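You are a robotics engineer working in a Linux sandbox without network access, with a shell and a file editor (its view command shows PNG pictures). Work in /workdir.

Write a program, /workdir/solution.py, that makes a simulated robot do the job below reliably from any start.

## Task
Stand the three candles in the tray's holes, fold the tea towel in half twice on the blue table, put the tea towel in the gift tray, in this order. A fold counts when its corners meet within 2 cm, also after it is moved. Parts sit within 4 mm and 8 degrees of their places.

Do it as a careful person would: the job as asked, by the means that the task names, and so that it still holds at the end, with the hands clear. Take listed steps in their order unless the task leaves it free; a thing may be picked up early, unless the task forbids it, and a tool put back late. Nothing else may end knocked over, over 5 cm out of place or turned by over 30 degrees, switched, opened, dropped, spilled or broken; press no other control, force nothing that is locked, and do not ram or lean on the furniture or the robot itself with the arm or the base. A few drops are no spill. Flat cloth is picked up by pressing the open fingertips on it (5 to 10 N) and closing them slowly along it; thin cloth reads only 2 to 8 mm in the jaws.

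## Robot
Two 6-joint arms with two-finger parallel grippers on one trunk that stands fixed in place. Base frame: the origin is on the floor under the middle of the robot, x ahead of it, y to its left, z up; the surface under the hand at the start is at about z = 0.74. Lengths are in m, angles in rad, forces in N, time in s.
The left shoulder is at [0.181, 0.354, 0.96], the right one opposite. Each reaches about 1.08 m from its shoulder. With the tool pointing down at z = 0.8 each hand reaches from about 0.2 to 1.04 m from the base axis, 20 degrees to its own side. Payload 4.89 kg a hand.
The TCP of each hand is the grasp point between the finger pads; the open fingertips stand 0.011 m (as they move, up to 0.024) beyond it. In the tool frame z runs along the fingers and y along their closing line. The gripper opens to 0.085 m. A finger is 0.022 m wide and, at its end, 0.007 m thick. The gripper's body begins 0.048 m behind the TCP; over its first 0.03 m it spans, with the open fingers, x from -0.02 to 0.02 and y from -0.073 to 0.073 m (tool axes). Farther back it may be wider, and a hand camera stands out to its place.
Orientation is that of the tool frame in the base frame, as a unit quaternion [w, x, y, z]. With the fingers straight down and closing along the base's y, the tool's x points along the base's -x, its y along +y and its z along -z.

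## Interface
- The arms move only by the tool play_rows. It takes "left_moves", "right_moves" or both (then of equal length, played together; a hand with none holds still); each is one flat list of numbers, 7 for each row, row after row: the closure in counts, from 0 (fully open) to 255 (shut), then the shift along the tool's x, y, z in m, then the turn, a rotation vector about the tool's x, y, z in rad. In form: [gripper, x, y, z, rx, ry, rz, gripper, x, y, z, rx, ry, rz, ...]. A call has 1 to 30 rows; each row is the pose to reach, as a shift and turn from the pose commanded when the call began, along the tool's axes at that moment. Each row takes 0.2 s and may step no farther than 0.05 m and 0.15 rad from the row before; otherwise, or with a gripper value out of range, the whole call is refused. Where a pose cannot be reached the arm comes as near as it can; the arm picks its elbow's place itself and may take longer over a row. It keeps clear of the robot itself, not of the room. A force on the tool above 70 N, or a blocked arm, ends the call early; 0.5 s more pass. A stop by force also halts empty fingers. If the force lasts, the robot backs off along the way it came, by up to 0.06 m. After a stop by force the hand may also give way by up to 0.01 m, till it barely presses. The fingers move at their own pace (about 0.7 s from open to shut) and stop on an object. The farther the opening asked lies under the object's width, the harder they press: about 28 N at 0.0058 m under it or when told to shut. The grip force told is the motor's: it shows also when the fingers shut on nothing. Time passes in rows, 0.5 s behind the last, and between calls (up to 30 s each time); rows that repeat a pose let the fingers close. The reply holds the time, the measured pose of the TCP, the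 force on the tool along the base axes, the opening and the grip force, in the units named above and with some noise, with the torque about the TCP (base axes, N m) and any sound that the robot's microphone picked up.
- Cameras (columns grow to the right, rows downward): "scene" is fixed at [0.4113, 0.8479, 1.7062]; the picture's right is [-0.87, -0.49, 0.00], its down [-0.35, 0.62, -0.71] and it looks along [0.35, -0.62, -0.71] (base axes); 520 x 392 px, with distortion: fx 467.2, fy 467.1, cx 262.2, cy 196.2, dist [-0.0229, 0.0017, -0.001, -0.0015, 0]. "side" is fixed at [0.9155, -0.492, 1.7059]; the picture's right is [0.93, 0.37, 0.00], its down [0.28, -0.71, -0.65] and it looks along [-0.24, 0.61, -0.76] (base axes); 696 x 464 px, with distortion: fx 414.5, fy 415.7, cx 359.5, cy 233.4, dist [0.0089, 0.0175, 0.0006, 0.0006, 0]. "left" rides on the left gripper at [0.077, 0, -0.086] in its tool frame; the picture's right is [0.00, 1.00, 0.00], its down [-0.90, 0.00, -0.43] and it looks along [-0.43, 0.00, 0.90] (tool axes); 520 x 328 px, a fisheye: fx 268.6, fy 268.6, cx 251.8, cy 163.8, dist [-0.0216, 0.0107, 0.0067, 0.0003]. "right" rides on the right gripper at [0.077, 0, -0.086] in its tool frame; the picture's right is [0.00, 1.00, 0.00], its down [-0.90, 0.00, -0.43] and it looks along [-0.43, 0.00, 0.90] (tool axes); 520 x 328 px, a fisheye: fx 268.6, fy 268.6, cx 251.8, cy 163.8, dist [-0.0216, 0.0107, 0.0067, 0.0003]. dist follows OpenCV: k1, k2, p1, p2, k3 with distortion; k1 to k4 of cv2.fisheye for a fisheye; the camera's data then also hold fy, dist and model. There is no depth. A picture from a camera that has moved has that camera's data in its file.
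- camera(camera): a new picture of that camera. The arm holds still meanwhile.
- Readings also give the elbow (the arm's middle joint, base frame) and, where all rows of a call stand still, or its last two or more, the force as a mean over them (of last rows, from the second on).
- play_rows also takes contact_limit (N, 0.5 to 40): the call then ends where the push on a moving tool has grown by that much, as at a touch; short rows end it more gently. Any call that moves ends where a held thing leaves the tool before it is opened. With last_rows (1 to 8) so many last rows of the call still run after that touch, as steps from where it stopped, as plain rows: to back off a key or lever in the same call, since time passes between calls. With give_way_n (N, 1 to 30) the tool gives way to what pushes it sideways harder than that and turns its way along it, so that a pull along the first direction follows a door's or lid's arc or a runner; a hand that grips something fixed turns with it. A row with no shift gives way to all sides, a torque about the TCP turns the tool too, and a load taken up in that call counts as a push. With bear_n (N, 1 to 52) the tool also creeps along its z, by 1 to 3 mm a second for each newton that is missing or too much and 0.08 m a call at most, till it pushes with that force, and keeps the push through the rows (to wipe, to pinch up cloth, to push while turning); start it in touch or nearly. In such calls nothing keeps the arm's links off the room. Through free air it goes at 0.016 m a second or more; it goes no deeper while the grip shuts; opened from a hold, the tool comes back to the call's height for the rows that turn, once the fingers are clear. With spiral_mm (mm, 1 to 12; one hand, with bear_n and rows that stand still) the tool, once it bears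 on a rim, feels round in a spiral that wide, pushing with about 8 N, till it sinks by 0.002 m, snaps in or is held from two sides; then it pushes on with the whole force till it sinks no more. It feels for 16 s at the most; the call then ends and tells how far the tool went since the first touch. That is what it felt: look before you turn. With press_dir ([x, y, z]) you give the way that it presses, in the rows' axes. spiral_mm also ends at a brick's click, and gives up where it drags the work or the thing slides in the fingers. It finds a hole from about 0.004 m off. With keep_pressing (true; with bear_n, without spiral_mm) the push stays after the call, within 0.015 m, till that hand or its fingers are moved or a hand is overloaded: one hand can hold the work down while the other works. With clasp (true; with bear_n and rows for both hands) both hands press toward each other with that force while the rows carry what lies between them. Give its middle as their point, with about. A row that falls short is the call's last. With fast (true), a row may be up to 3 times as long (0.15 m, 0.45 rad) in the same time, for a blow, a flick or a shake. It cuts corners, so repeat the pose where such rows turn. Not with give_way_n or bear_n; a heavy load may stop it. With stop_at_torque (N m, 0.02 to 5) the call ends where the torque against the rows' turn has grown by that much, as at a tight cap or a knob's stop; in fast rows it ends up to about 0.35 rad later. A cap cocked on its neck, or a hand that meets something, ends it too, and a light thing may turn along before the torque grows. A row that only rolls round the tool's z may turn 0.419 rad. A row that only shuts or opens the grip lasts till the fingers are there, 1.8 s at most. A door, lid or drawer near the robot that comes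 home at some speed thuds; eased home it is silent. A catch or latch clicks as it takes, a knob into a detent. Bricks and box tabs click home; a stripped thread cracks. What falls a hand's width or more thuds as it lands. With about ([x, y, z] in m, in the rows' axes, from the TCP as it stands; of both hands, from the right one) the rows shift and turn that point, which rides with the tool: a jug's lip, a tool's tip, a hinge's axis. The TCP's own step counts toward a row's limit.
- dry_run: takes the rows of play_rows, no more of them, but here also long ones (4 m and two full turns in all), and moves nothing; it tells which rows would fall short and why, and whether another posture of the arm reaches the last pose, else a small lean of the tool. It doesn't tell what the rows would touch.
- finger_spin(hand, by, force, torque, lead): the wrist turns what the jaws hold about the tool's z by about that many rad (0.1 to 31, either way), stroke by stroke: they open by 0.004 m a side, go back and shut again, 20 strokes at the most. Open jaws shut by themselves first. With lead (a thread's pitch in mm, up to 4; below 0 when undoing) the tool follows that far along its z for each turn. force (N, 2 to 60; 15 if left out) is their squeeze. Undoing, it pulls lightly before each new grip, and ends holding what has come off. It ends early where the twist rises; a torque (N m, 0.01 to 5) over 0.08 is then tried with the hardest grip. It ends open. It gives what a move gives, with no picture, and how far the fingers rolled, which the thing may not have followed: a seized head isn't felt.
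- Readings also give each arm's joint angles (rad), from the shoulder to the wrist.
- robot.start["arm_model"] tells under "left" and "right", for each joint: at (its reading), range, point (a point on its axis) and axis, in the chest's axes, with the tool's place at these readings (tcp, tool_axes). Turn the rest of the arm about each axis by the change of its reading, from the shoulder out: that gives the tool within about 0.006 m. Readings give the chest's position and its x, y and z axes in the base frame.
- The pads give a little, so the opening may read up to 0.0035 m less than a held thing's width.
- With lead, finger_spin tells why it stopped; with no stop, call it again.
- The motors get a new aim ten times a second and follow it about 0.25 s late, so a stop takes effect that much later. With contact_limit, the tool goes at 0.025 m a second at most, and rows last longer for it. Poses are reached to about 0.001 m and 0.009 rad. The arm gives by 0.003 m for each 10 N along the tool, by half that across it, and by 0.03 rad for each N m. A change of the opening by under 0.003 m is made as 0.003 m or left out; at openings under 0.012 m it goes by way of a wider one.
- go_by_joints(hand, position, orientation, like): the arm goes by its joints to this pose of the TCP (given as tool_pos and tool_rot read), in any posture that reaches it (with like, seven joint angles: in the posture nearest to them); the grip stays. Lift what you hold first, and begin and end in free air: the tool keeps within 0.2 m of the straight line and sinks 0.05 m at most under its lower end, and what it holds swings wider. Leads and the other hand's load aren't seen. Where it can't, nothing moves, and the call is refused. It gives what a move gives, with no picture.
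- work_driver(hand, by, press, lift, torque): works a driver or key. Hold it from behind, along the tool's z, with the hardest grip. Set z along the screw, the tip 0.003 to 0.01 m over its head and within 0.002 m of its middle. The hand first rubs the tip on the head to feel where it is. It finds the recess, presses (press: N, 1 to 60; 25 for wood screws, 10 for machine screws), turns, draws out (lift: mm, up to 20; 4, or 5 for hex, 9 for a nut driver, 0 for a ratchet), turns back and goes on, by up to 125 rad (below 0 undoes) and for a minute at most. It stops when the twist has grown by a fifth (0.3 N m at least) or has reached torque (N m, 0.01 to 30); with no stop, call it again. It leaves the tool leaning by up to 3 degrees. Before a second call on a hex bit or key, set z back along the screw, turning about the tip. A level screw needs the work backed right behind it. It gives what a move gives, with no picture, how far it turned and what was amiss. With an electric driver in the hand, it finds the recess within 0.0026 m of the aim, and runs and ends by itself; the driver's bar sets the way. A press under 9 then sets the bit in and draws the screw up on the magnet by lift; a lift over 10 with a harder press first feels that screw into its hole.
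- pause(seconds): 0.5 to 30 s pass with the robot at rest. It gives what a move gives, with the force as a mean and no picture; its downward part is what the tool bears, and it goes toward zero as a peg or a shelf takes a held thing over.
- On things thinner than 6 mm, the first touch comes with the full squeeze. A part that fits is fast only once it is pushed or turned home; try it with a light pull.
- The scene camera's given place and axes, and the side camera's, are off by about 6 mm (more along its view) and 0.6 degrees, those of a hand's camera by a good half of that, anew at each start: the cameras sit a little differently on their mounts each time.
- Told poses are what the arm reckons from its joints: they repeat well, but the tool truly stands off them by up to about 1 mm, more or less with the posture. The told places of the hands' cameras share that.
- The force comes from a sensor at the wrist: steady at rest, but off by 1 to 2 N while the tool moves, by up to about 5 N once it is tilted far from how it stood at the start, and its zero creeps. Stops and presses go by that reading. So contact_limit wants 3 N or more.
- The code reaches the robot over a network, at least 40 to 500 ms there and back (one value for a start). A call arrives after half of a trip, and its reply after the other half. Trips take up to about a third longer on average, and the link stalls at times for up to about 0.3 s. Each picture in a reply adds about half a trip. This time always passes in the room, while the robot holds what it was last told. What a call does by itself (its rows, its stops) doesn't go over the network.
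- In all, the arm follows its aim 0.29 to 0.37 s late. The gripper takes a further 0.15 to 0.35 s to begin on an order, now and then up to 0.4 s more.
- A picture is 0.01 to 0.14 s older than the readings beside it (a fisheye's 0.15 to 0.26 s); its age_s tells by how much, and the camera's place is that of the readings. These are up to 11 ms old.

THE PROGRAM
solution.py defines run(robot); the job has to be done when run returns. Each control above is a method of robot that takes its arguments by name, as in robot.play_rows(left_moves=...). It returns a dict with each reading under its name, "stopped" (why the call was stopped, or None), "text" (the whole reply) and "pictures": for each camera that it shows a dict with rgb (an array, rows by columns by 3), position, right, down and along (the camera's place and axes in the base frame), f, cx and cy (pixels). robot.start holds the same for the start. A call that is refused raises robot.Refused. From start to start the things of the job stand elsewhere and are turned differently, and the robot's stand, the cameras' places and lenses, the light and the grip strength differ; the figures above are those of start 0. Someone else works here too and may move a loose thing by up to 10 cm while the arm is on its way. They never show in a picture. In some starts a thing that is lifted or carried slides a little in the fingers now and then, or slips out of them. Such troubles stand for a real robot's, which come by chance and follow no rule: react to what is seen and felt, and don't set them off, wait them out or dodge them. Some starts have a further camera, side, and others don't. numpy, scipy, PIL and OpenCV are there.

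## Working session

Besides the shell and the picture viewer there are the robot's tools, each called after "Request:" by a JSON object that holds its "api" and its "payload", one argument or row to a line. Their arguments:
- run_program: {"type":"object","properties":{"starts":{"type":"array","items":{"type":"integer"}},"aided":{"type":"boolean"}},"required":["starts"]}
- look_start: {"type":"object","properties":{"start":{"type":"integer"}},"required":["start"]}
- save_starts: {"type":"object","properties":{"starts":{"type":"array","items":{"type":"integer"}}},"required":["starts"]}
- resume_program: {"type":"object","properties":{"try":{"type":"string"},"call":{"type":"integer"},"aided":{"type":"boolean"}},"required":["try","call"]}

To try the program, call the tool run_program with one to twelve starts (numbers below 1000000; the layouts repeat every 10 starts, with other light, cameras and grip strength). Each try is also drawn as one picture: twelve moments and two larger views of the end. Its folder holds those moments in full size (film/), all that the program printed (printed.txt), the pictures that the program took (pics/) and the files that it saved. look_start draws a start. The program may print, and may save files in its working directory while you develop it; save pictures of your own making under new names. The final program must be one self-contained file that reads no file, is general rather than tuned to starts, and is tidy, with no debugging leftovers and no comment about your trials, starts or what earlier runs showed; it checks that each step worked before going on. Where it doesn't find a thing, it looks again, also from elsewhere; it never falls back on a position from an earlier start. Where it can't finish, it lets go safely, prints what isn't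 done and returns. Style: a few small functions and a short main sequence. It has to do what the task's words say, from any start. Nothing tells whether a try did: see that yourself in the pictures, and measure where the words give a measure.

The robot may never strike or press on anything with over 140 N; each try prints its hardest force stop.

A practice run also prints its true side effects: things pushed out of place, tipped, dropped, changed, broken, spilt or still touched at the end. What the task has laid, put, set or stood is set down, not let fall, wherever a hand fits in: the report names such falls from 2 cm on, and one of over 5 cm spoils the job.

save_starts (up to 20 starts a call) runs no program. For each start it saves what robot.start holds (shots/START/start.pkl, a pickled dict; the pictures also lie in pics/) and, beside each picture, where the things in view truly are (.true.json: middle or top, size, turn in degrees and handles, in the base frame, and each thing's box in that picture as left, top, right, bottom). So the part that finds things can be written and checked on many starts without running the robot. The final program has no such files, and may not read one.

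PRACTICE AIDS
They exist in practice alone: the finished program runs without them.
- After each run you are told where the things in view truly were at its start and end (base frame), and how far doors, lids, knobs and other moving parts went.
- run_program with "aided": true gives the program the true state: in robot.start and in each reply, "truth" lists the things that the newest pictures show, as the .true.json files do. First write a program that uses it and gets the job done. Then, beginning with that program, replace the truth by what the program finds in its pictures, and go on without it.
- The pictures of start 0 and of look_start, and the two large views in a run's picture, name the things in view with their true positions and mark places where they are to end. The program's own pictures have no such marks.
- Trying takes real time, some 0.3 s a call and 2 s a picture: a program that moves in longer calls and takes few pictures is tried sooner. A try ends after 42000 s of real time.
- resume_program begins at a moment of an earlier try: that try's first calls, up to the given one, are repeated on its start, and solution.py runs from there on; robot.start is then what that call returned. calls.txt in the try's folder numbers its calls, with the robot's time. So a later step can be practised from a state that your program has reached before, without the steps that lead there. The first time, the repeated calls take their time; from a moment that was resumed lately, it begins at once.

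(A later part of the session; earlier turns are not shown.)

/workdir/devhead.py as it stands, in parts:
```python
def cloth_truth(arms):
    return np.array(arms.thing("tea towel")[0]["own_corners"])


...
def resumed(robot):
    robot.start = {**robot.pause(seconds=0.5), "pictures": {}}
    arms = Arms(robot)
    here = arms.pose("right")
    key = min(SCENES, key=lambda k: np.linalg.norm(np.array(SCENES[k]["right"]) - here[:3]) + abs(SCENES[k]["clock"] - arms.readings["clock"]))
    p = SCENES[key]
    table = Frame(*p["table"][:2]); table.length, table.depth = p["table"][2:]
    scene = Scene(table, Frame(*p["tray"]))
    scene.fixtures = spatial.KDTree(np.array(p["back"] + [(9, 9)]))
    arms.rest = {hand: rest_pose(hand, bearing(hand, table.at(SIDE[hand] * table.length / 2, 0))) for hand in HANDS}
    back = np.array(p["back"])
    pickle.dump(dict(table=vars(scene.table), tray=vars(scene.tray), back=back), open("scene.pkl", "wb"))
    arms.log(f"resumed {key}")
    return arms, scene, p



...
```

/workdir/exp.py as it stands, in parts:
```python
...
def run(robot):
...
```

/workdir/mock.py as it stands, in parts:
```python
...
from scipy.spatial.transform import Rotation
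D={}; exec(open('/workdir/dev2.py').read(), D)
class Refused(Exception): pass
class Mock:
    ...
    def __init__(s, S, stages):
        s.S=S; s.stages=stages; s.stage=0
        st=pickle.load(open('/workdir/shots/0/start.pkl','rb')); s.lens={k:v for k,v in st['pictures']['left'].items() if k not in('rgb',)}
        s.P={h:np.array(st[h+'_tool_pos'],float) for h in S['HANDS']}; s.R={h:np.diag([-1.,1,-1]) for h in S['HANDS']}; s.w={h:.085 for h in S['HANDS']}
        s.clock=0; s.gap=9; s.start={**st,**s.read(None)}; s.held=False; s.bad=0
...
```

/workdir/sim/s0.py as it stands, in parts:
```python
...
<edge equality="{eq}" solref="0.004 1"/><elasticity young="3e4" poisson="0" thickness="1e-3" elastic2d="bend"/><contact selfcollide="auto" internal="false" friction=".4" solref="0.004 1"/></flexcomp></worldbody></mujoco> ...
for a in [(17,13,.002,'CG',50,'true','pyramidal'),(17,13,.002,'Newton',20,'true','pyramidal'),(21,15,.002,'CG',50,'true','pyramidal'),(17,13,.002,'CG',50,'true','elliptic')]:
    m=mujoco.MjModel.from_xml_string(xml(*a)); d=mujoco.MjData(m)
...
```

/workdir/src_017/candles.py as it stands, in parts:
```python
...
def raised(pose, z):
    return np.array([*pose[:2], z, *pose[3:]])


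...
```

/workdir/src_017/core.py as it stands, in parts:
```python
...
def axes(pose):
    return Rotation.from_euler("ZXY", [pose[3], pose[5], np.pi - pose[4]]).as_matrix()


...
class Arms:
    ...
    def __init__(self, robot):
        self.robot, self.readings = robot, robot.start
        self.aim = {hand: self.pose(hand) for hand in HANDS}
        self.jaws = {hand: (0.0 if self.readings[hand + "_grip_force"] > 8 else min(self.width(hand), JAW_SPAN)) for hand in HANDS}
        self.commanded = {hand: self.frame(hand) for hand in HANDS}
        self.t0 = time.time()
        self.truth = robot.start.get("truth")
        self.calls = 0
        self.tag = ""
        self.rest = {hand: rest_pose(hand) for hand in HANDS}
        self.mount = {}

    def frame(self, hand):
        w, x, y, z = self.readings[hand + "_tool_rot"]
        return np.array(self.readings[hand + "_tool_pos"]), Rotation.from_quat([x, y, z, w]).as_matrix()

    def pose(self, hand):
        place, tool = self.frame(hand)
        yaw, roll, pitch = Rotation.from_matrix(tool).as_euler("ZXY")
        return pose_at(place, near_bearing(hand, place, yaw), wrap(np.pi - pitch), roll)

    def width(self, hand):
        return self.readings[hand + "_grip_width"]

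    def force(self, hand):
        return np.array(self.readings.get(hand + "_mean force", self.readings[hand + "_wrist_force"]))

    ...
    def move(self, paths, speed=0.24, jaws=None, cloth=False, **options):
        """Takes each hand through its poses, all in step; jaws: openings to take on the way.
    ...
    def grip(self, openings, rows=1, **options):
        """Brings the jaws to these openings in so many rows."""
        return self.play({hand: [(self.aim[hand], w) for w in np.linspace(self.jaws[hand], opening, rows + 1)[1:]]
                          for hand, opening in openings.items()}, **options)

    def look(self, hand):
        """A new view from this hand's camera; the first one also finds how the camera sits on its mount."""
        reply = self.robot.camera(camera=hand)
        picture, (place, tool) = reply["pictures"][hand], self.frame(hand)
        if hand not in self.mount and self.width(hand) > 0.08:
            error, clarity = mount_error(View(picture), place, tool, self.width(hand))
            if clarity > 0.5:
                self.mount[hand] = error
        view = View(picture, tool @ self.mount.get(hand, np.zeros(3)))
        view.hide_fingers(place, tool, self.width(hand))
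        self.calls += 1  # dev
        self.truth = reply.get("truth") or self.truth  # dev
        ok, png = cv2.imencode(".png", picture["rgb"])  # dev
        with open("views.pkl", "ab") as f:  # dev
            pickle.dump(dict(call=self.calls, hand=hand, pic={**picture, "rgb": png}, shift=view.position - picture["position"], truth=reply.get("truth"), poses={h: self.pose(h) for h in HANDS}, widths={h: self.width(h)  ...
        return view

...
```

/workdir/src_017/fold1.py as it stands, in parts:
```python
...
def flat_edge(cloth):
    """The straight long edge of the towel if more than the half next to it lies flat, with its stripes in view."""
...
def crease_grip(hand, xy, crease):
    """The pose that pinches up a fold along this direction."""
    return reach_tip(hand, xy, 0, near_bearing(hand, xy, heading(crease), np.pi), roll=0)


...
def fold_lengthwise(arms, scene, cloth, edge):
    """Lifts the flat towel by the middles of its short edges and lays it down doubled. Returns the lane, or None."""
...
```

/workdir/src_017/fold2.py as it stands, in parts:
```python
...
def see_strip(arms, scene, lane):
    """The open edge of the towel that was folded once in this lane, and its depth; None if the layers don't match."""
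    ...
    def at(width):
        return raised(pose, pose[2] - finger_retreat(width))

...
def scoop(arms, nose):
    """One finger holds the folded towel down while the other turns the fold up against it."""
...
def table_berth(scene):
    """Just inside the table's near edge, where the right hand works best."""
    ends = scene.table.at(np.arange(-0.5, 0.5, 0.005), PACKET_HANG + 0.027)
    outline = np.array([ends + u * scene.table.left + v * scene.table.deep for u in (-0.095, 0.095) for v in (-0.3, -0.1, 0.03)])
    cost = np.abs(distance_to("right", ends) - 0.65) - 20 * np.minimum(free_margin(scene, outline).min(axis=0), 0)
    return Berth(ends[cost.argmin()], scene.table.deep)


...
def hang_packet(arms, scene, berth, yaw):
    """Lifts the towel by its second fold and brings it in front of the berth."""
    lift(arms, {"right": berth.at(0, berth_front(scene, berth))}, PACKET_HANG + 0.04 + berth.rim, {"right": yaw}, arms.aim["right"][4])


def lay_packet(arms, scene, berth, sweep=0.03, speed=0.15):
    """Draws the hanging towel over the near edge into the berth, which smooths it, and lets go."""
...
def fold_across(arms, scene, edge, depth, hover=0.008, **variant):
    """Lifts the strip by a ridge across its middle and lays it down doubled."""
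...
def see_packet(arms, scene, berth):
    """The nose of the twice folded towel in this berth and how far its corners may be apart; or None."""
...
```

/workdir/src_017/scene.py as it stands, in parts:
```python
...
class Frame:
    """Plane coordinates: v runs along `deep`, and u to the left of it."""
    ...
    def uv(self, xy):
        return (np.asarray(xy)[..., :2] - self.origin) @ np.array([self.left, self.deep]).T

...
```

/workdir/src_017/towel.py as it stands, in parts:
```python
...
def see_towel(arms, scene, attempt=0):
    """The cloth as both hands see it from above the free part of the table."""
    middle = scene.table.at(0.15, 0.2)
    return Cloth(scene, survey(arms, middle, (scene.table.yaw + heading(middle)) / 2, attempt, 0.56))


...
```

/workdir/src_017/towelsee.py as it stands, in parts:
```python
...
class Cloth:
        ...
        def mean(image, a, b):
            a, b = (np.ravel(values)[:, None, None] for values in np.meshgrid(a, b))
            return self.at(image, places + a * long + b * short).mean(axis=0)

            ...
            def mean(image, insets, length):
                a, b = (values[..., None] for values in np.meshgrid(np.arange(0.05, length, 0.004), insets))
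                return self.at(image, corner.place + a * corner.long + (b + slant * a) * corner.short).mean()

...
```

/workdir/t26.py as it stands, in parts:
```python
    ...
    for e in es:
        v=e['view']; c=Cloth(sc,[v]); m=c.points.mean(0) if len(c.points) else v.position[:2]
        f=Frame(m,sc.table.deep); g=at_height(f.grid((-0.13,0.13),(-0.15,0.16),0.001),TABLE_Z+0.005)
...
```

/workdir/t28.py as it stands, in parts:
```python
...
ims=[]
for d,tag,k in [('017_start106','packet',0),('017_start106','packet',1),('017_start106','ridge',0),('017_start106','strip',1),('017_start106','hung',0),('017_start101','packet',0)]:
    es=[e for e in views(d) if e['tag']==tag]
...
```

```bash
cd /workdir/sim; cat > sim.py <<'E'
"""My own rough model of the towel and two free-flying grippers, behind the robot's interface (dev only)."""
import mujoco, numpy as np, time, sys, os, pickle, cv2, copy
from scipy.spatial.transform import Rotation
from scipy import ndimage, spatial
L,W=0.494,0.354
HANDS=('left','right')
PAR=dict(nx=19,ny=14,dt=.002,young=1e4,mu_c=.4,mu_t=.7,mu_p=1.1,mass=.05,it=40,damp=2e-4,patch=4,solver='CG',cone='elliptic',imp=3,rad=.001)
LENS={k:v for k,v in pickle.load(open('/workdir/shots/0/start.pkl','rb'))['pictures']['left'].items() if k!='rgb'}
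class Refused(Exception): pass
def build(p,table,tray):
    nx,ny=p['nx'],p['ny']; X,Y=np.meshgrid(np.linspace(-L/2,L/2,nx),np.linspace(-W/2,W/2,ny),indexing='ij'); rest=np.c_[X.ravel(),Y.ravel(),0*X.ravel()]
    idx=np.arange(nx*ny).reshape(nx,ny)
    def tris(i,j):
        a,b,c,d=idx[i,j],idx[i+1,j],idx[i+1,j+1],idx[i,j+1]
        return [(a,b,c),(a,c,d)] if (i+j)%2==0 or p.get('uni') else [(a,b,d),(b,c,d)]
    T=[t for i in range(nx-1) for j in range(ny-1) for t in tris(i,j)]
    mv=p['mass']/nx/ny; sol='solref="0.004 1" solimp="0.98 0.999 0.001"'
    bodies=''.join(f'<body name="v{k}" pos="{x} {y} 0"><inertial pos="0 0 0" mass="{mv}" diaginertia="1e-9 1e-9 1e-9"/>'+''.join(f'<joint type="slide" axis="{a}" damping="{p["damp"]}"/>' for a in('1 0 0','0 1 0','0 0 1'))+f'<geom size="{p["rad"]}" contype="2" conaffinity="0" friction="0.01" {sol}/></body>' for k,(x,y,z) in enumerate(rest))
    def flex(name,ts,inner):
        vs=sorted({v for t in ts for v in t}); at={v:k for k,v in enumerate(vs)}
        return f'<flex name="{name}" dim="2" radius="{p["rad"]}" body="{" ".join(f"v{v}" for v in vs)}" vertex="{"0 0 0 "*len(vs)}" element="{" ".join(str(at[v]) for t in ts for v in t)}">{inner}</flex>'
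    fl=flex('c',T,f'<contact contype="0" conaffinity="0" selfcollide="none" internal="false"/><elasticity young="{p["young"]}" poisson="0" thickness="1e-3" elastic2d="bend"/>')
    s=p['patch']
    for i0 in range(0,nx-1,s):
        for j0 in range(0,ny-1,s):
            fl+=flex(f'p{i0}_{j0}',[t for i in range(i0,min(i0+s,nx-1)) for j in range(j0,min(j0+s,ny-1)) for t in tris(i,j)],f'<contact contype="1" conaffinity="1" selfcollide="auto" internal="false" friction="{p["mu_c"]}" {sol}/>')
    def box(f,u,v,z,su,sv,sz,edge=False):
        x,y=f.at(u,v); s=f'<geom type="box" pos="{x} {y} {z}" size="{sv} {su} {sz}" euler="0 0 {f.yaw}" contype="0" conaffinity="6" friction="{p["mu_t"]}" {sol}/>'
        return s
    def cap(f,a,b,z,r):
        return f'<geom type="capsule" size="{r}" fromto="{" ".join(map(str,[*f.at(*a),z-r,*f.at(*b),z-r]))}" contype="0" conaffinity="1" friction="{p["mu_t"]}" {sol}/>'
    world=box(table,0,.34,.72,.64,.34,.02)+cap(table,(-.64,.004),(.64,.004),.74,.004)
    world+=box(tray,0,-.144,.7425,.118,.19,.0025)+box(tray,0,0,.7525,.115,.043,.0125)
    for u in(-.115,.115): world+=box(tray,u,-.144,.76,.003,.19,.02)+cap(tray,(u,-.334),(u,.046),.78,.003)
    for v in(-.331,.043): world+=box(tray,0,v,.76,.118,.003,.02)+cap(tray,(-.118,v),(.118,v),.78,.003)
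    hands=acts=eqs=''
    for h in HANDS:
        hands+=f'<body name="{h}" gravcomp="1"><inertial pos="0 0 0" mass="1" diaginertia=".005 .005 .005"/>'+''.join(f'<joint name="{h}{k}" type="{t}" axis="{a}" damping="{dm}"/>' for k,(t,a,dm) in enumerate([('slide','1 0 0',160),('slide','0 1 0',160),('slide','0 0 1',120),('hinge','0 0 1',.8),('hinge','1 0 0',.8),('hinge','0 1 0',.8)]))
        acts+=''.join(f'<position joint="{h}{k}" kp="{kp}"/>' for k,kp in enumerate([6666,6666,3333,33,33,33]))
        for s in(1,-1):
            hands+=f'<body name="{h}f{s}" gravcomp="1"><inertial pos="0 0 0" mass=".2" diaginertia="1e-4 1e-4 1e-4"/><joint name="{h}y{s}" type="slide" axis="0 {s} 0" damping="60" range="0 .044" solreflimit="0.004 1"/><joint name="{h}z{s}" type="slide" axis="0 0 1" damping="10"/><geom type="box" size=".011 .0035 .02" pos="0 {s*.0035} .0045" contype="4" conaffinity="1" friction="{p["mu_p"]}" {sol}/><geom type="box" size=".011 .0035 .02" pos="0 {s*.0035} .0045" contype="0" conaffinity="0"/></body>'
            acts+=f'<position joint="{h}y{s}" kp="9000" forcerange="-28 28"/>'
            eqs+=f'<joint joint1="{h}z{s}" joint2="{h}y{s}" polycoef="0 0 -6.8 0 0" {sol}/>'
        eqs+=f'<joint joint1="{h}y1" joint2="{h}y-1" {sol}/>'; hands+='</body>'
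    xml=f'''<mujoco><compiler angle="radian" autolimits="true"/><option timestep="{p['dt']}" integrator="{p.get('integ','Euler')}" solver="{p['solver']}" iterations="{p['it']}" tolerance="1e-10" jacobian="sparse" cone="{p['cone']}" impratio="{p['imp']}"><flag island="disable"/></option><size memory="200M"/>
<worldbody>{world}{bodies}{hands}</worldbody><deformable>{fl}</deformable><equality><flex flex="c" {sol}/>{eqs}</equality><actuator>{acts}</actuator></mujoco>'''
    return mujoco.MjModel.from_xml_string(xml),rest,np.array(T)
def texture(nu,nv):
    x,y=np.meshgrid(np.linspace(-L/2,L/2,nu),np.linspace(-W/2,W/2,nv),indexing='ij'); c=np.zeros((nu,nv,3))+(228,228,220)
    rng=np.random.default_rng(1)
    for i,a in enumerate(np.linspace(-.15,.15,5)):
        for j,b in enumerate(np.linspace(-.115,.115,4)):
            c[np.hypot(x-a-rng.uniform(-.01,.01),y-b-rng.uniform(-.008,.008))<.018]=[(220,120,150),(150,95,190),(215,175,50)][(i+j)%3]
    for s in(.021,.038): c[np.abs(L/2-np.abs(x)-s)<.0035]=(200,80,110)
    return c
TEX=texture(620,444)
class Sim:
    Refused=Refused
    def __init__(s,table,tray,**par):
        s.p={**PAR,**par}; s.table,s.tray=table,tray; s.m,s.rest,s.T=build(s.p,table,tray); s.d=mujoco.MjData(s.m); s.n=len(s.rest)
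        s.q={h:3*s.n+10*k for k,h in enumerate(HANDS)}; s.a={h:8*k for k,h in enumerate(HANDS)}
        s.P={};s.R={};s.w={};s.film=[];s.every=None
        for h,y in zip(HANDS,(.5,-.4)): s.put(h,np.array([.55,y,1.04]),np.diag([-1.,1,-1]),.085)
    def eul(s,h,R):
        e=Rotation.from_matrix(R).as_euler('ZXY'); q=s.d.qpos[s.q[h]+3:s.q[h]+6]; return q+(e-q+np.pi)%(2*np.pi)-np.pi
    def put(s,h,P,R,w):
        q=s.q[h]; s.d.qpos[q:q+10]=[*P,*s.eul(h,R),w/2,-1.7*w*w,w/2,-1.7*w*w]; s.d.ctrl[s.a[h]:s.a[h]+8]=[*s.d.qpos[q:q+6],w/2,w/2]; s.P[h],s.R[h],s.w[h]=P,R,w
    def set_cloth(s,X):
        s.d.qpos[:3*s.n]=(X-s.rest).ravel(); s.d.qvel[:]=0; mujoco.mj_forward(s.m,s.d)
    @property
    def X(s): return s.d.qpos[:3*s.n].reshape(-1,3)+s.rest
    @property
    def G(s): return s.X.reshape(s.p['nx'],s.p['ny'],3)
    def corners(s): G=s.G; return np.array([G[0,0],G[-1,0],G[-1,-1],G[0,-1]])
    def save(s): return pickle.loads(pickle.dumps((s.d.qpos,s.d.qvel,s.d.ctrl,s.d.qacc_warmstart,s.P,s.R,s.w)))
    def load(s,st):
        s.d.qpos[:],s.d.qvel[:],s.d.ctrl[:],s.d.qacc_warmstart[:],s.P,s.R,s.w=copy.deepcopy(st); mujoco.mj_forward(s.m,s.d)
    def F(s,h):
        q=s.q[h]; return s.d.qfrc_constraint[q:q+3].copy()
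    def frame(s,h):
        q=s.d.qpos[s.q[h]:s.q[h]+6]; return q[:3].copy(),Rotation.from_euler('ZXY',q[3:]).as_matrix()
    def width(s,h): return 2*s.d.qpos[s.q[h]+6]
    def truth(s):
        return [dict(name='tea towel',own_corners=s.corners().tolist(),lies_open=0,top_z=round(s.X[:,2].max(),3),centre=s.X.mean(0).tolist())]
    def read(s,stopped=None):
        r=dict(clock=s.d.time,stopped=stopped,text='ok',truth=s.truth())
        for h in HANDS:
            P,R=s.frame(h); x,y,z,w=Rotation.from_matrix(R).as_quat()
            r.update({h+'_tool_pos':P.tolist(),h+'_tool_rot':[w,x,y,z],h+'_grip_width':max(s.width(h)-.0035*(s.w[h]<s.width(h)-.001),0),h+'_grip_force':28*(s.w[h]<.001),h+'_wrist_force':s.F(h).tolist()})
        return r
    @property
    def start(s): return {**s.read(),'pictures':{}}
    def tick(s,aims,grips):
        for h,(P,R) in aims.items():
            c=s.d.ctrl[s.a[h]:s.a[h]+6]; c+=.15*(np.r_[P,s.eul(h,R)]-c)
        for h,w in grips.items():
            c=s.d.ctrl[s.a[h]+6:s.a[h]+8]; c+=np.clip((w if w>.0005 else -.006)/2-c,-.0012,.0012)
        mujoco.mj_step(s.m,s.d,round(.02/s.p['dt']))
        if s.every and round(s.d.time/.02)%round(s.every/.02)==0: s.film.append(s.d.qpos.copy())
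    def play_rows(s,left_moves=None,right_moves=None,contact_limit=None,fast=False,bear_n=None):
        rows={h:np.reshape(m,(-1,7)) for h,m in (('left',left_moves),('right',right_moves)) if m is not None}
        for r in rows.values():
            assert 1<=len(r)<=30 and r[:,0].min()>=0 and r[:,0].max()<=255
            assert np.linalg.norm(np.diff(np.vstack([[0,0,0],r[:,1:4]]),axis=0),axis=1).max()<=0.0501*(3 if fast else 1)
        P0,R0=dict(s.P),dict(s.R); stopped=None; F0={h:s.F(h) for h in rows}; Fm=dict(F0); last={h:np.zeros(6) for h in rows}; creep=dict.fromkeys(rows,0); queue=[dict(s.w)]*10
        def aims(x):
            for h in rows: s.P[h]=P0[h]+R0[h]@(x[h][:3]+[0,0,creep[h]]); s.R[h]=R0[h]@Rotation.from_rotvec(x[h][3:]).as_matrix()
            return {h:(s.P[h],s.R[h]) for h in HANDS}
        for i in range(len(r)):
            step={h:rows[h][i,1:]-last[h] for h in rows}; n=10; far=max(np.linalg.norm(v[:3]) for v in step.values())
            if contact_limit: n=max(10,int(far/.025/.02))
            w={h:.085*(1-rows[h][i,0]/255) for h in rows}
            if far<1e-5: n=max(n,int(max(abs(w[h]-s.w[h]) for h in rows)/.0024))
            shutting=any(w[h]<s.w[h]-1e-4 for h in rows); s.w.update(w)
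            for k in range(n):
                queue.append(dict(s.w)); s.tick(aims({h:last[h]+step[h]*(k+1)/n for h in rows}),queue.pop(0))
                for h in rows:
                    Fm[h]=.7*Fm[h]+.3*s.F(h)
                    if contact_limit and far>0 and -(Fm[h]-F0[h])@(R0[h]@step[h][:3])/(np.linalg.norm(step[h][:3])+1e-12)>contact_limit: stopped='touch'
                    if np.linalg.norm(Fm[h])>70: stopped='force'
                    if bear_n: creep[h]+=min(.002*.02*(bear_n+Fm[h]@R0[h][:,2]),0 if shutting else 1)
                if stopped: break
            if stopped:
                for h in rows:
                    c=s.d.ctrl[s.a[h]:s.a[h]+6]; s.P[h]=c[:3].copy(); s.R[h]=Rotation.from_euler('ZXY',c[3:]).as_matrix()
                break
            last={h:rows[h][i,1:] for h in rows}
        for k in range(38): queue.append(dict(s.w)); s.tick({h:(s.P[h],s.R[h]) for h in HANDS},queue.pop(0))
        if stopped=='touch':
            for h in rows: s.P[h]=s.frame(h)[0]
            for k in range(10): s.tick({h:(s.P[h],s.R[h]) for h in HANDS},s.w)
        return s.read(stopped)
    def pause(s,seconds):
        for k in range(int(seconds/.02)): s.tick({h:(s.P[h],s.R[h]) for h in HANDS},s.w)
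        return s.read()
    def dense(s,G=None):
        G=s.G if G is None else G; nx,ny=G.shape[:2]; a,b=np.meshgrid(np.linspace(0,ny-1,444,dtype='f'),np.linspace(0,nx-1,620,dtype='f'))
        i,j=np.minimum(b.astype(int),nx-2),np.minimum(a.astype(int),ny-2); u,v=(b-i)[...,None],(a-j)[...,None]
        A,B,C,D=G[i,j],G[i+1,j],G[i+1,j+1],G[i,j+1]; even=((i+j)%2==0)[...,None]|bool(s.p.get('uni'))
        P=np.where(even,np.where(u>v,A+u*(B-A)+v*(C-B),A+v*(D-A)+u*(C-D)),np.where(u+v<1,A+u*(B-A)+v*(D-A),C+(1-u)*(D-C)+(1-v)*(B-C)))
        N=np.cross(np.gradient(P,axis=0),np.gradient(P,axis=1)); N/=np.linalg.norm(N,axis=-1,keepdims=True)+1e-15
        return P.reshape(-1,3),(TEX*(.72+.28*np.abs(N@[.3,.2,.93]))[...,None]).reshape(-1,3)
    def ground(s,xy):
        u,v=np.moveaxis(s.table.uv(xy),-1,0); a,b=np.moveaxis(s.tray.uv(xy),-1,0); im=np.zeros(xy.shape[:-1]+(3,))+(120,95,85)
        im[(np.abs(u)<.64)&(v>0)&(v<.68)]=(85,125,165); im[(np.abs(a)<.118)&(b<.046)&(b>-.334)]=(200,175,100); im[(np.abs(a)<.113)&(np.abs(b)<.043)]=(150,40,80)
        return im
    def camera(s,camera):
        if camera not in HANDS: return dict(truth=s.truth(),pictures={})
        P,R=s.frame(camera); A=np.array([[0,1,0],[-.9028,0,-.43],[-.43,0,.9028]])@R.T; pos=P+R@[.077,0,-.086]; Ln=LENS
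        y,x=np.indices((328,520)); x=(x+.5-Ln['cx'])/Ln['f']; y=(y+.5-Ln['cy'])/Ln['f']; th=np.hypot(x,y)+1e-9
        ray=np.stack([np.sin(th)*x/th,np.sin(th)*y/th,np.cos(th)],-1)@A; t=(0.74-pos[2])/np.minimum(ray[...,2],-1e-3); rgb=s.ground(pos[:2]+t[...,None]*ray[...,:2])
        pts,col=s.dense(); c=(pts-pos)@A.T; r=np.hypot(c[:,0],c[:,1])+1e-9; k=Ln['f']*np.arctan2(r,c[:,2])/r
        splat(rgb,Ln['cx']-.5+k*c[:,0],Ln['cy']-.5+k*c[:,1],np.linalg.norm(c,axis=1),col)
        rgb=cv2.GaussianBlur(rgb,(0,0),.6).astype(np.uint8)
        return dict(truth=s.truth(),pictures={camera:{**Ln,'dist':[0,0,0,0],'fy':Ln['f'],'rgb':rgb,'position':pos,'right':A[0],'down':A[1],'along':A[2]}})
    def shot(s,middle,yaw,elev,size=(.36,.3),step=.001,qpos=None):
        """An orthographic debugging view."""
        q=s.d.qpos if qpos is None else qpos
        al=np.array([np.cos(yaw)*np.cos(elev),np.sin(yaw)*np.cos(elev),-np.sin(elev)]); ri=np.array([np.sin(yaw),-np.cos(yaw),0]); dn=np.cross(al,ri); middle=np.r_[middle,.74][:3]
        y,x=np.indices((int(size[1]/step),int(size[0]/step))); x0,y0=x.mean(),y.mean(); o=middle+step*((x-x0)[...,None]*ri+(y-y0)[...,None]*dn)
        im=s.ground((o+((o[...,2]-.74)/max(-al[2],1e-3))[...,None]*al)[...,:2])
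        pts,col=s.dense((q[:3*s.n].reshape(-1,3)+s.rest).reshape(s.p['nx'],s.p['ny'],3)); pts,col=[pts],[col]
        for h in HANDS:
            a=q[s.q[h]:s.q[h]+10]; R=Rotation.from_euler('ZXY',a[3:6]).as_matrix(); g=np.mgrid[-.011:.011:23j,0:.007:8j,-.0155:.0245:41j].reshape(3,-1).T
            for sg in(1,-1): pts.append(a[:3]+((g+[0,a[6],a[7]])*[1,sg,1])@R.T); col.append(g*0+40)
        c=np.vstack(pts)-middle; splat(im,x0+c@ri/step,y0+c@dn/step,c@al,np.vstack(col))
        return np.ascontiguousarray(im.astype(np.uint8))
def splat(im,x,y,z,col):
    x,y=np.round(x).astype(int),np.round(y).astype(int); ok=np.flatnonzero((x>=0)&(y>=0)&(x<im.shape[1])&(y<im.shape[0])); o=ok[np.argsort(-z[ok])]; im[y[o],x[o]]=col[o]
def program(run='017_start106',files=(),**par):
    """My program's functions, a simulated robot, its Arms and the scene of a saved run."""
    S={}
    for f in [f'src/{n}.py' for n in 'core view scene candles towelsee towel fold1 fold2'.split()]+['devhead.py',*files]:
        exec(compile(''.join('\n' if 'views.pkl' in l or 'pickle.dump' in l else l for l in open('/workdir/'+f)),f,'exec'),S)
    p=pickle.load(open(f'/workdir/runs/{run}/scene.pkl','rb'))
    def fr(v):
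        f=S['Frame'](v['origin'],v['deep']); f.__dict__.update(v); return f
    sc=S['Scene'](fr(p['table']),fr(p['tray'])); sc.clutter=p['back']; sc.fixtures=spatial.KDTree(np.vstack([p['back'],(9,9)]))
    robot=Sim(sc.table,sc.tray,**par)
    def log(self,msg='',*hands):
        if getattr(robot,'verbose',1): print(f"[{robot.d.time:.1f}] {msg}",*(f"{h[0]}:{np.round(self.pose(h),3)} w={self.width(h):.4f} F={np.round(self.force(h),1)}" for h in hands),flush=True)
    S['Arms'].log=log
    def arms():
        a=S['Arms'](robot); a.rest={h:S['rest_pose'](h,S['bearing'](h,sc.table.at(S['SIDE'][h]*sc.table.length/2,0))) for h in HANDS}; a.mount={h:np.zeros(3) for h in HANDS}; return a
    return S,robot,arms,sc
def grid(ims,cols,out='/workdir/pics/m.png'):
    h=max(i.shape[0] for i in ims)+2; w=max(i.shape[1] for i in ims)+2; M=np.zeros((h*((len(ims)+cols-1)//cols),w*cols,3),np.uint8)
    for k,i in enumerate(ims): M[h*(k//cols):h*(k//cols)+i.shape[0],w*(k%cols):w*(k%cols)+i.shape[1]]=i
    cv2.imwrite(out,M[...,::-1])
def label(im,t):
    cv2.putText(im,str(t),(3,12),0,0.45,(0,0,0),3); cv2.putText(im,str(t),(3,12),0,0.45,(255,255,0),1); return im
def flat(robot,frame):
    r=robot.rest; return np.c_[frame.at(r[:,0],r[:,1]+W/2),np.full(len(r),.741)]
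E
cat > s1.py <<'E'
from sim import *
par=eval(sys.argv[1]) if len(sys.argv)>1 else {}
S,r,mk,sc=program(**par); globals().update({k:v for k,v in S.items() if k[0]!='_'})
f=Frame(sc.table.at(.12,.04),sc.table.deep); r.set_cloth(flat(r,f)); t=time.time(); r.pause(.5); print('speed',(time.time()-t)/.5,r.d.ncon)
arms=mk(); ims=[]
def pic(t,c=None): c=r.X.mean(0); ims.append(label(r.shot(c,sc.table.yaw+.4,.7,(.56,.36),.0012),t)); grid(ims,3,'/workdir/pics/s1.png'); print(t,r.d.ncon,round(time.time()-t0),flush=True)
t0=time.time()
cloth=see_towel(arms,sc); edge=flat_edge(cloth); print(cloth.share,len(cloth.corners),edge); pic('flat')
lane=fold_lengthwise(arms,sc,cloth,edge); pic('strip'); strip=see_strip(arms,sc,lane); print(strip)
fold_across(arms,sc,*strip); pic('packet'); b=table_berth(sc); p=see_packet(arms,sc,b); scoop(arms,p[0]); pic('scoop')
hang_packet(arms,sc,b,arms.aim['right'][3]); pic('hung'); lay_packet(arms,sc,b); see_packet(arms,sc,b); pic('relaid')
E
timeout 560 python3 s1.py 2>&1 | cut -c1-230
```

```text
WARNING: flex 'p0_0' is not rigid and has no equality constraints or passive forces
Element name 'p0_0', id 1, line 2

WARNING: flex 'p0_4' is not rigid and has no equality constraints or passive forces
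Element name 'p0_4', id 2, line 2

WARNING: flex 'p0_8' is not rigid and has no equality constraints or passive forces
Element name 'p0_8', id 3, line 2

WARNING: flex 'p0_12' is not rigid and has no equality constraints or passive forces
Element name 'p0_12', id 4, line 2

WARNING: flex 'p4_0' is not rigid and has no equality constraints or passive forces
Element name 'p4_0', id 5, line 2

WARNING: flex 'p4_4' is not rigid and has no equality constraints or passive forces
Element name 'p4_4', id 6, line 2

WARNING: flex 'p4_8' is not rigid and has no equality constraints or passive forces
Element name 'p4_8', id 7, line 2

WARNING: flex 'p4_12' is not rigid and has no equality constraints or passive forces
Element name 'p4_12', id 8, line 2

WARNING: flex 'p8_0' is not rigid and has no equality constraints or passive forces
Element name 'p8_0', id 9, line 2

WARNING: flex 'p8_4' is not rigid and has no equality constraints or passive forces
Element name 'p8_4', id 10, line 2

WARNING: flex 'p8_8' is not rigid and has no equality constraints or passive forces
Element name 'p8_8', id 11, line 2

WARNING: flex 'p8_12' is not rigid and has no equality constraints or passive forces
Element name 'p8_12', id 12, line 2

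WARNING: flex 'p12_0' is not rigid and has no equality constraints or passive forces
Element name 'p12_0', id 13, line 2

WARNING: flex 'p12_4' is not rigid and has no equality constraints or passive forces
Element name 'p12_4', id 14, line 2

WARNING: flex 'p12_8' is not rigid and has no equality constraints or passive forces
Element name 'p12_8', id 15, line 2

WARNING: flex 'p12_12' is not rigid and has no equality constraints or passive forces
Element name 'p12_12', id 16, line 2

WARNING: flex 'p16_0' is not rigid and has no equality constraints or passive forces
Element name 'p16_0', id 17, line 2

WARNING: flex 'p16_4' is not rigid and has no equality constraints or passive forces
Element name 'p16_4', id 18, line 2

WARNING: flex 'p16_8' is not rigid and has no equality constraints or passive forces
Element name 'p16_8', id 19, line 2

WARNING: flex 'p16_12' is not rigid and has no equality constraints or passive forces
Element name 'p16_12', id 20, line 2

WARNING: Nan, Inf or huge value in QACC at DOF 0. The simulation is unstable. Time = 0.6860.

speed 0.4394364356994629 266
[0.0] SHORT 1.416 ok l:[ 0.     0.     0.     0.    -3.142  0.   ] w=0.0000 F=[0. 0. 0.]
[0.0] SHORT 1.410 ok r:[ 0.     0.     0.     0.    -3.142  0.   ] w=0.0000 F=[0. 0. 0.]
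WARNING: Nan, Inf or huge value in QVEL at DOF 250. The simulation is unstable. Time = 0.0400.

WARNING: Nan, Inf or huge value in QACC at DOF 0. The simulation is unstable. Time = 0.0400.

WARNING: Nan, Inf or huge value in QVEL at DOF 76. The simulation is unstable. Time = 0.0420.

WARNING: Nan, Inf or huge value in QACC at DOF 0. The simulation is unstable. Time = 0.0360.

WARNING: Nan, Inf or huge value in QVEL at DOF 625. The simulation is unstable. Time = 0.0400.

WARNING: Nan, Inf or huge value in QACC at DOF 7. The simulation is unstable. Time = 0.0400.

WARNING: Nan, Inf or huge value in QVEL at DOF 182. The simulation is unstable. Time = 0.0380.

WARNING: Nan, Inf or huge value in QACC at DOF 0. The simulation is unstable. Time = 0.0400.

WARNING: Nan, Inf or huge value in QVEL at DOF 199. The simulation is unstable. Time = 0.0420.

WARNING: Nan, Inf or huge value in QACC at DOF 0. The simulation is unstable. Time = 0.0360.

WARNING: Nan, Inf or huge value in QVEL at DOF 456. The simulation is unstable. Time = 0.0420.

WARNING: Nan, Inf or huge value in QACC at DOF 0. The simulation is unstable. Time = 0.0380.

WARNING: Nan, Inf or huge value in QVEL at DOF 290. The simulation is unstable. Time = 0.0420.

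WARNING: Nan, Inf or huge value in QACC at DOF 0. The simulation is unstable. Time = 0.0400.

WARNING: Nan, Inf or huge value in QPOS at DOF 806. The simulation is unstable. Time = 0.0420.

WARNING: Nan, Inf or huge value in QVEL at DOF 626. The simulation is unstable. Time = 0.0380.

WARNING: Nan, Inf or huge value in QACC at DOF 0. The simulation is unstable. Time = 0.0400.

WARNING: Nan, Inf or huge value in QVEL at DOF 456. The simulation is unstable. Time = 0.0220.

WARNING: Nan, Inf or huge value in QACC at DOF 5. The simulation is unstable. Time = 0.0400.

WARNING: Nan, Inf or huge value in QVEL at DOF 162. The simulation is unstable. Time = 0.0220.

WARNING: Nan, Inf or huge value in QACC at DOF 57. The simulation is unstable. Time = 0.0380.

WARNING: Nan, Inf or huge value in QVEL at DOF 204. The simulation is unstable. Time = 0.0400.

WARNING: Nan, Inf or huge value in QACC at DOF 0. The simulation is unstable. Time = 0.0400.

WARNING: Nan, Inf or huge value in QVEL at DOF 76. The simulation is unstable. Time = 0.0420.

WARNING: Nan, Inf or huge value in QACC at DOF 1. The simulation is unstable. Time = 0.0400.

WARNING: Nan, Inf or huge value in QVEL at DOF 456. The simulation is unstable. Time = 0.0400.

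WARNING: Nan, Inf or huge value in QACC at DOF 206. The simulation is unstable. Time = 0.0400.

WARNING: Nan, Inf or huge value in QVEL at DOF 372. The simulation is unstable. Time = 0.0400.

WARNING: Nan, Inf or huge value in QACC at DOF 417. The simulation is unstable. Time = 0.0400.

WARNING: Nan, Inf or huge value in QVEL at DOF 585. The simulation is unstable. Time = 0.0400.

WARNING: Nan, Inf or huge value in QACC at DOF 0. The simulation is unstable. Time = 0.0400.

WARNING: Nan, Inf or huge value in QVEL at DOF 14. The simulation is unstable. Time = 0.0380.

WARNING: Nan, Inf or huge value in QACC at DOF 805. The simulation is unstable. Time = 0.0380.

WARNING: Nan, Inf or huge value in QVEL at DOF 547. The simulation is unstable. Time = 0.0420.

WARNING: Nan, Inf or huge value in QACC at DOF 4. The simulation is unstable. Time = 0.0380.

WARNING: Nan, Inf or huge value in QVEL at DOF 305. The simulation is unstable. Time = 0.0400.

WARNING: Nan, Inf or huge value in QACC at DOF 806. The simulation is unstable. Time = 0.0380.

WARNING: Nan, Inf or huge value in QVEL at DOF 0. The simulation is unstable. Time = 0.0400.

[0.0] SHORT 0.980 ok l:[ 0.006  0.005  0.001  0.     3.107 -0.   ] w=0.0026 F=[-1.9 -1.7 -0. ]
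[0.0] SHORT 0.979 ok r:[ 0.006 -0.004  0.001  0.     3.107  0.   ] w=0.0026 F=[0. 0. 0.]
WARNING: Nan, Inf or huge value in QACC at DOF 0. The simulation is unstable. Time = 0.0380.

WARNING: Nan, Inf or huge value in QVEL at DOF 36. The simulation is unstable. Time = 0.0420.

WARNING: Nan, Inf or huge value in QACC at DOF 0. The simulation is unstable. Time = 0.0380.

WARNING: Nan, Inf or huge value in QVEL at DOF 246. The simulation is unstable. Time = 0.0400.

WARNING: Nan, Inf or huge value in QACC at DOF 0. The simulation is unstable. Time = 0.0380.

WARNING: Nan, Inf or huge value in QVEL at DOF 288. The simulation is unstable. Time = 0.0400.

WARNING: Nan, Inf or huge value in QACC at DOF 0. The simulation is unstable. Time = 0.0400.

WARNING: Nan, Inf or huge value in QVEL at DOF 75. The simulation is unstable. Time = 0.0400.

WARNING: Nan, Inf or huge value in QACC at DOF 0. The simulation is unstable. Time = 0.0380.

WARNING: Nan, Inf or huge value in QVEL at DOF 290. The simulation is unstable. Time = 0.0440.

WARNING: Nan, Inf or huge value in QACC at DOF 751. The simulation is unstable. Time = 0.0420.

WARNING: Nan, Inf or huge value in QVEL at DOF 207. The simulation is unstable. Time = 0.0360.

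WARNING: Nan, Inf or huge value in QACC at DOF 0. The simulation is unstable. Time = 0.0420.

WARNING: Nan, Inf or huge value in QVEL at DOF 44. The simulation is unstable. Time = 0.0680.

[0.0] SHORT 0.992 ok l:[ 0.003  0.001  0.003  0.     3.136 -0.   ] w=0.0026 F=[0. 0. 0.]
[0.0] SHORT 0.991 ok r:[ 0.003 -0.001  0.003  0.     3.136  0.   ] w=0.0026 F=[0. 0. 0.]
[0.0] STUCK
Traceback (most recent call last):
  File "/workdir/sim/s1.py", line 8, in <module>
    cloth=see_towel(arms,sc); edge=flat_edge(cloth); print(cloth.share,len(cloth.corners),edge); pic('flat')
  File "src/towel.py", line 155, in see_towel
    return Cloth(scene, survey(arms, middle, (scene.table.yaw + heading(middle)) / 2, attempt, 0.56))
                        ~~~~~~^^^^^^^^^^^^^^^^^^^^^^^^^^^^^^^^^^^^^^^^^^^^^^^^^^^^^^^^^^^^^^^^^^^^^^
  File "src/candles.py", line 88, in survey
    return look_at(arms, targets, distance, yaw, 0.3, 0.2)
  File "src/candles.py", line 79, in look_at
    go(arms, {hand: nearest_pose(hand) for hand in targets})
    ~~^^^^^^^^^^^^^^^^^^^^^^^^^^^^^^^^^^^^^^^^^^^^^^^^^^^^^^
  File "src/candles.py", line 70, in go
    raise Stuck
Stuck
```

```bash
cd /workdir/sim; sed -i 's/^L,W=0.494,0.354/L,W=0.494,0.354\nimport warnings; warnings.simplefilter("ignore")\ndef _warn(m):\n    if "unstable" in m: print(m,flush=True); os._exit(1)\nmujoco.set_mju_user_warning(_warn)/' sim.py
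cat > s2.py <<'E'
from sim import *
par=eval(sys.argv[1]) if len(sys.argv)>1 else {}
S,r,mk,sc=program(**par); globals().update({k:v for k,v in S.items() if k[0]!='_'})
f=Frame(sc.table.at(.12,.04),sc.table.deep); r.set_cloth(flat(r,f))
for k in range(8):
    r.pause(.2); n=3*r.n; print(k,r.d.ncon,np.abs(r.d.qvel[:n]).max(),np.abs(r.d.qvel[n:]).max(),np.abs(r.d.qfrc_passive[:n]).max(),r.X[:,2].min(),r.X[:,2].max(),r.d.solver_niter[0],flush=True)
E
for p in "{}" "dict(young=0.001)" "dict(integ='implicitfast')" "dict(young=1e3)"; do echo $p; timeout 100 python3 s2.py "$p" 2>&1 | grep -v -E "^$|WARNING: flex|Element name" | head -9; done
```

```text
{}
0 266 3.311333106499527e-06 8.799276404266198e-08 0.00018650704458729575 0.7409967357182965 0.7409967357196758 12
1 266 5.964987416230593e-06 5.542698093971381e-07 0.0001865066761475832 0.7409967367568009 0.7409967367575433 10
2 266 5.706324558854944e-06 3.76177710812385e-07 0.00018650718750518042 0.7409967393115338 0.7409967393126062 10
3 266 4.543713847360169e-06 5.311241108984345e-07 0.0001865064654166259 0.7409967378225985 0.7409967378227229 9
4 266 2.732896824349481e-06 5.082381159657659e-07 0.0001865062370408556 0.7409967397300813 0.7409967397316315 12
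5 266 7.118198199871844e-06 3.387999433279148e-07 0.0001865065604523887 0.7409967396421275 0.7409967396436031 7
6 266 8.680851259054052e-06 5.061695297767549e-07 0.00018650699650337533 0.7409967416206957 0.7409967416239107 11
7 266 7.2866304019487805e-06 1.3784311217212025e-06 0.00018650648682008833 0.7409967404196985 0.7409967404218608 8
dict(young=0.001)
0 266 2.709416287119949e-06 5.248558904101102e-07 9.618426165755876e-10 0.7409967385560189 0.7409967385561749 10
1 266 2.1925430000442366e-06 3.333675556958694e-07 9.657029333899622e-10 0.7409967399283006 0.740996739928869 10
2 266 3.5062106283398076e-06 1.0696372067145742e-07 1.208265723885638e-09 0.7409967382221889 0.7409967382222571 9
3 266 8.456707736511057e-06 7.541678484883006e-07 4.262919832528641e-10 0.7409967386877349 0.7409967386879263 10
4 266 3.354006128774896e-06 2.0647649699368582e-07 1.0093963561825786e-09 0.740996739872165 0.7409967398726796 12
5 266 6.12913810835044e-06 1.4705723923235225e-06 7.347398349181198e-10 0.7409967393033259 0.7409967393036867 9
6 266 7.91306586351308e-06 2.813623587631913e-07 1.0004783714473856e-09 0.7409967347203908 0.7409967347212634 10
7 266 8.436445806078317e-06 3.851746810513628e-07 1.7423106996210024e-09 0.7409967383724547 0.7409967383725758 11
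dict(integ='implicitfast')
0 266 3.311333106499527e-06 8.799276404266198e-08 0.00018650704458729575 0.7409967357182965 0.7409967357196758 12
1 266 5.964987416230593e-06 5.542698093971381e-07 0.0001865066761475832 0.7409967367568009 0.7409967367575433 10
2 266 5.706324558854944e-06 3.76177710812385e-07 0.00018650718750518042 0.7409967393115338 0.7409967393126062 10
3 266 4.543713847360169e-06 5.311241108984345e-07 0.0001865064654166259 0.7409967378225985 0.7409967378227229 9
4 266 2.732896824349481e-06 5.082381159657659e-07 0.0001865062370408556 0.7409967397300813 0.7409967397316315 12
5 266 7.118198199871844e-06 3.387999433279148e-07 0.0001865065604523887 0.7409967396421275 0.7409967396436031 7
6 266 8.680851259054052e-06 5.061695297767549e-07 0.00018650699650337533 0.7409967416206957 0.7409967416239107 11
7 266 7.2866304019487805e-06 1.3784311217212025e-06 0.00018650648682008833 0.7409967404196985 0.7409967404218608 8
dict(young=1e3)
0 266 3.8032818969328705e-06 5.88470024713576e-07 1.8651820455631685e-05 0.7409967423120684 0.7409967423151175 10
1 266 6.114087664248557e-06 5.715447063446358e-07 1.8650941334533847e-05 0.7409967375161612 0.7409967375164712 12
2 266 6.494447564175492e-06 4.677511934923876e-07 1.8651057153974565e-05 0.740996736082195 0.740996736083597 10
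3 266 8.501924301316096e-06 1.5747186221348488e-06 1.865112562786709e-05 0.7409967385129089 0.740996738513318 9
4 266 6.415440344885317e-06 1.0797477332461955e-06 1.865090153021709e-05 0.7409967368932319 0.7409967368940313 10
5 266 3.828562755389018e-06 5.065964773437007e-07 1.8651365866494166e-05 0.7409967391057617 0.7409967391066143 12
6 266 7.4759499451227606e-06 1.31332689450501e-06 1.8651320803239833e-05 0.7409967389800854 0.7409967389808446 8
7 266 5.166458533257311e-06 4.4465208337971226e-07 1.8650739289588246e-05 0.740996739480541 0.7409967394816731 10
```

```bash
cd /workdir/sim; sed -i 's/<flag island="disable"\/>/<flag island="disable" eulerdamp="disable"\/>/' sim.py; timeout 560 python3 s1.py 2>&1 | grep -v -E "^$|WARNING: flex|Element name" | cut -c1-230 | head -60
```

```text
speed 0.36196374893188477 266
1.015759738328873 4 <Frame object at 0x7f15e395c2b0>
flat 266 2
[4.4] ends [array([248., 177.]), array([-248.,  177.])] true [[-246, -1], [248, 1], [246, 355], [-248, 353]] off [array([232., 177.]), array([-232.,  177.])]
[14.5] pinched 0.055 l:[ 0.796  0.235  0.765 -1.567 -0.    -0.   ] w=0.0000 F=[0. 0. 0.] r:[ 0.798 -0.229  0.765  1.575  0.    -0.   ] w=0.0000 F=[0. 0. 0.]
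[14.5] fold1 [0.11 0.22] 0 room 0.036 reach 0.114 apart 0.26 edge True
[15.3] SHORT 0.271 ok l:[ 0.796  0.235  0.764 -1.567  0.     0.   ] w=0.0000 F=[0. 0. 0.]
[15.3] SHORT 0.272 ok r:[ 0.798 -0.229  0.764  1.575  0.    -0.   ] w=0.0000 F=[ -1.8 -18.2   5.5]
[15.3] lifted l:[ 0.796  0.235  0.764 -1.567  0.     0.   ] w=0.0000 F=[0. 0. 0.] r:[ 0.798 -0.229  0.764  1.575  0.    -0.   ] w=0.0000 F=[ -1.8 -18.2   5.5]
[16.3] taut 0.464 True l:[ 0.796  0.235  0.765 -1.567  0.    -0.   ] w=0.0000 F=[0. 0. 0.] r:[ 0.798 -0.229  0.765  1.575 -0.    -0.   ] w=0.0000 F=[0. 0. 0.]
[21.0] laid l:[ 0.8    0.22   0.769 -1.571 -0.    -0.   ] w=0.0000 F=[0. 0. 0.] r:[ 0.8   -0.24   0.768  1.571  0.    -0.   ] w=0.0000 F=[-9.6  1.7 -0.2]
strip 224 27
None
Traceback (most recent call last):
  File "/workdir/sim/s1.py", line 10, in <module>
    fold_across(arms,sc,*strip); pic('packet'); b=table_berth(sc); p=see_packet(arms,sc,b); scoop(arms,p[0]); pic('scoop')
    ~~~~~~~~~~~^^^^^^^^^^^^^^^^
TypeError: Value after * must be an iterable, not NoneType
```

```bash
cd /workdir/sim; python3 - <<'E'
s=open('sim.py').read()
s=s.replace("q=s.q[h]; return s.d.qfrc_constraint[q:q+3].copy()","q=s.q[h]; return -s.d.actuator_force[s.a[h]:s.a[h]+3]+s.d.qvel[q:q+3]*[160,160,120]")
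open('sim.py','w').write(s)
E
cat > s3.py <<'E'
from sim import *
par=eval(sys.argv[1]) if len(sys.argv)>1 else {}
S,r,mk,sc=program(**par); globals().update({k:v for k,v in S.items() if k[0]!='_'})
f=Frame(sc.table.at(.12,.04),sc.table.deep); r.set_cloth(flat(r,f)); ims=[]; t0=time.time()
pose=crease_grip('right',f.at(-.231,.177),f.left); r.put('right',pose[:3]+[0,0,.03],axes(pose),.055); arms=mk()
def pic(t): ims.append(label(r.shot(np.r_[f.at(-.23,.177),.76],f.yaw+1.3,.35,(.16,.12),.0005),t)); print(t,r.d.ncon,r.d.solver_niter[0],round(time.time()-t0),round(r.d.time,1),r.width('right'),r.F('right'),r.X[:,2].max(),r.X[:,2].min(),flush=True)
arms.move({'right':[raised(pose,pose[2]-.016)]},contact_limit=4); pic('down')
arms.move({'right':[raised(arms.aim['right'],arms.aim['right'][2]-.0015)]}); pic('press')
for w in (.036,.018,0): arms.grip({'right':w}); pic(w)
arms.move({'right':[raised(pose,.9)]}); pic('up')
grid(ims,6,'/workdir/pics/s3_%s.png'%(sys.argv[2]))
E
cat > run.sh <<'E'
#!/bin/bash
python3 "$@" 2>&1 | grep --line-buffered -v -E "^$|WARNING: flex|Element name" | cut -c1-230
E
chmod +x run.sh; (timeout 250 ./run.sh s3.py "{}" a > a.txt; timeout 250 ./run.sh s3.py "dict(it=150)" c > c.txt) & timeout 500 ./run.sh s3.py "dict(solver='Newton',it=20,cone='pyramidal')" b > b.txt; wait; tail -n 8 a.txt c.txt b.txt; python3 -c "
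import cv2,numpy as np; cv2.imwrite('/workdir/pics/m.png',np.vstack([cv2.imread(f'/workdir/pics/s3_{k}.png') for k in 'acb']))"
```

```text
==> a.txt <==
down 278 18 2 2.6 0.05512787062091477 [-0.001  -0.1203  2.9035] 0.7409972577656616 0.7405074871243778
press 278 14 3 3.5 0.05522842452151373 [-0.0005 -0.1537  5.4327] 0.7409973681466905 0.7403962523907613
0.036 273 27 4 4.5 0.03642214952976141 [-0.1514 -0.2245 14.0974] 0.7428449166749524 0.7402415177062811
0.018 286 40 4 5.5 0.018292569790842515 [-0.1383 -0.0604 19.1842] 0.7430725069007009 0.7401586743586385
0 69 40 5 6.4 -0.0003817556391836907 [ 2.3316  2.3734 22.5491] 0.9095351251418274 0.7098551220382089
up 236 40 7 7.8 -0.0008139908824353322 [ 0.     -0.      0.0712] 0.8843041525425681 0.7097977787723339

==> c.txt <==
down 278 18 2 2.6 0.055127870591681075 [-0.001  -0.1203  2.9035] 0.740997258212402 0.7405074881200422
press 278 14 2 3.5 0.05522841924540688 [-0.0005 -0.1537  5.4328] 0.7409973681417247 0.7403962557603512
0.036 273 10 4 4.5 0.036421500163769945 [-0.1501 -0.1984 14.0977] 0.7432103267704058 0.7402416568846418
0.018 287 84 6 5.5 0.01829336994654976 [-0.1615  0.0214 19.1843] 0.7431808218387301 0.74015893246549
0 275 7 7 6.4 -0.0004920866149264338 [-0.0206 -0.0981 20.8866] 0.7425152689624486 0.7401299805512186
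up 266 17 8 7.8 -0.0004916120170671571 [ 0.     -0.      0.0135] 0.7409967386926708 0.7409967379525901

==> b.txt <==
down 273 3 2 2.6 0.0551194961324258 [ 0.0001 -0.0217  2.838 ] 0.7409999974410504 0.7408905026200027
press 278 1 3 3.5 0.0552295228905527 [-0.0006 -0.0986  5.4694] 0.7409996194895853 0.740799730817995
0.036 264 6 6 4.5 0.03639704008271326 [-0.1381 -0.1634 14.011 ] 0.7410005253479139 0.7405979668743432
0.018 287 1 7 5.4 0.018283491646616686 [-0.0578 -0.0474 18.9313] 0.7419908325393787 0.7404852594446598
0 278 1 9 6.4 -0.0004921584180123028 [-0.0107 -0.0502 20.5959] 0.7409996398630623 0.7404489400122206
up 266 1 10 7.8 -0.0004916118912757393 [ 0.     -0.      0.0134] 0.7409996030564281 0.7409996030564278
```

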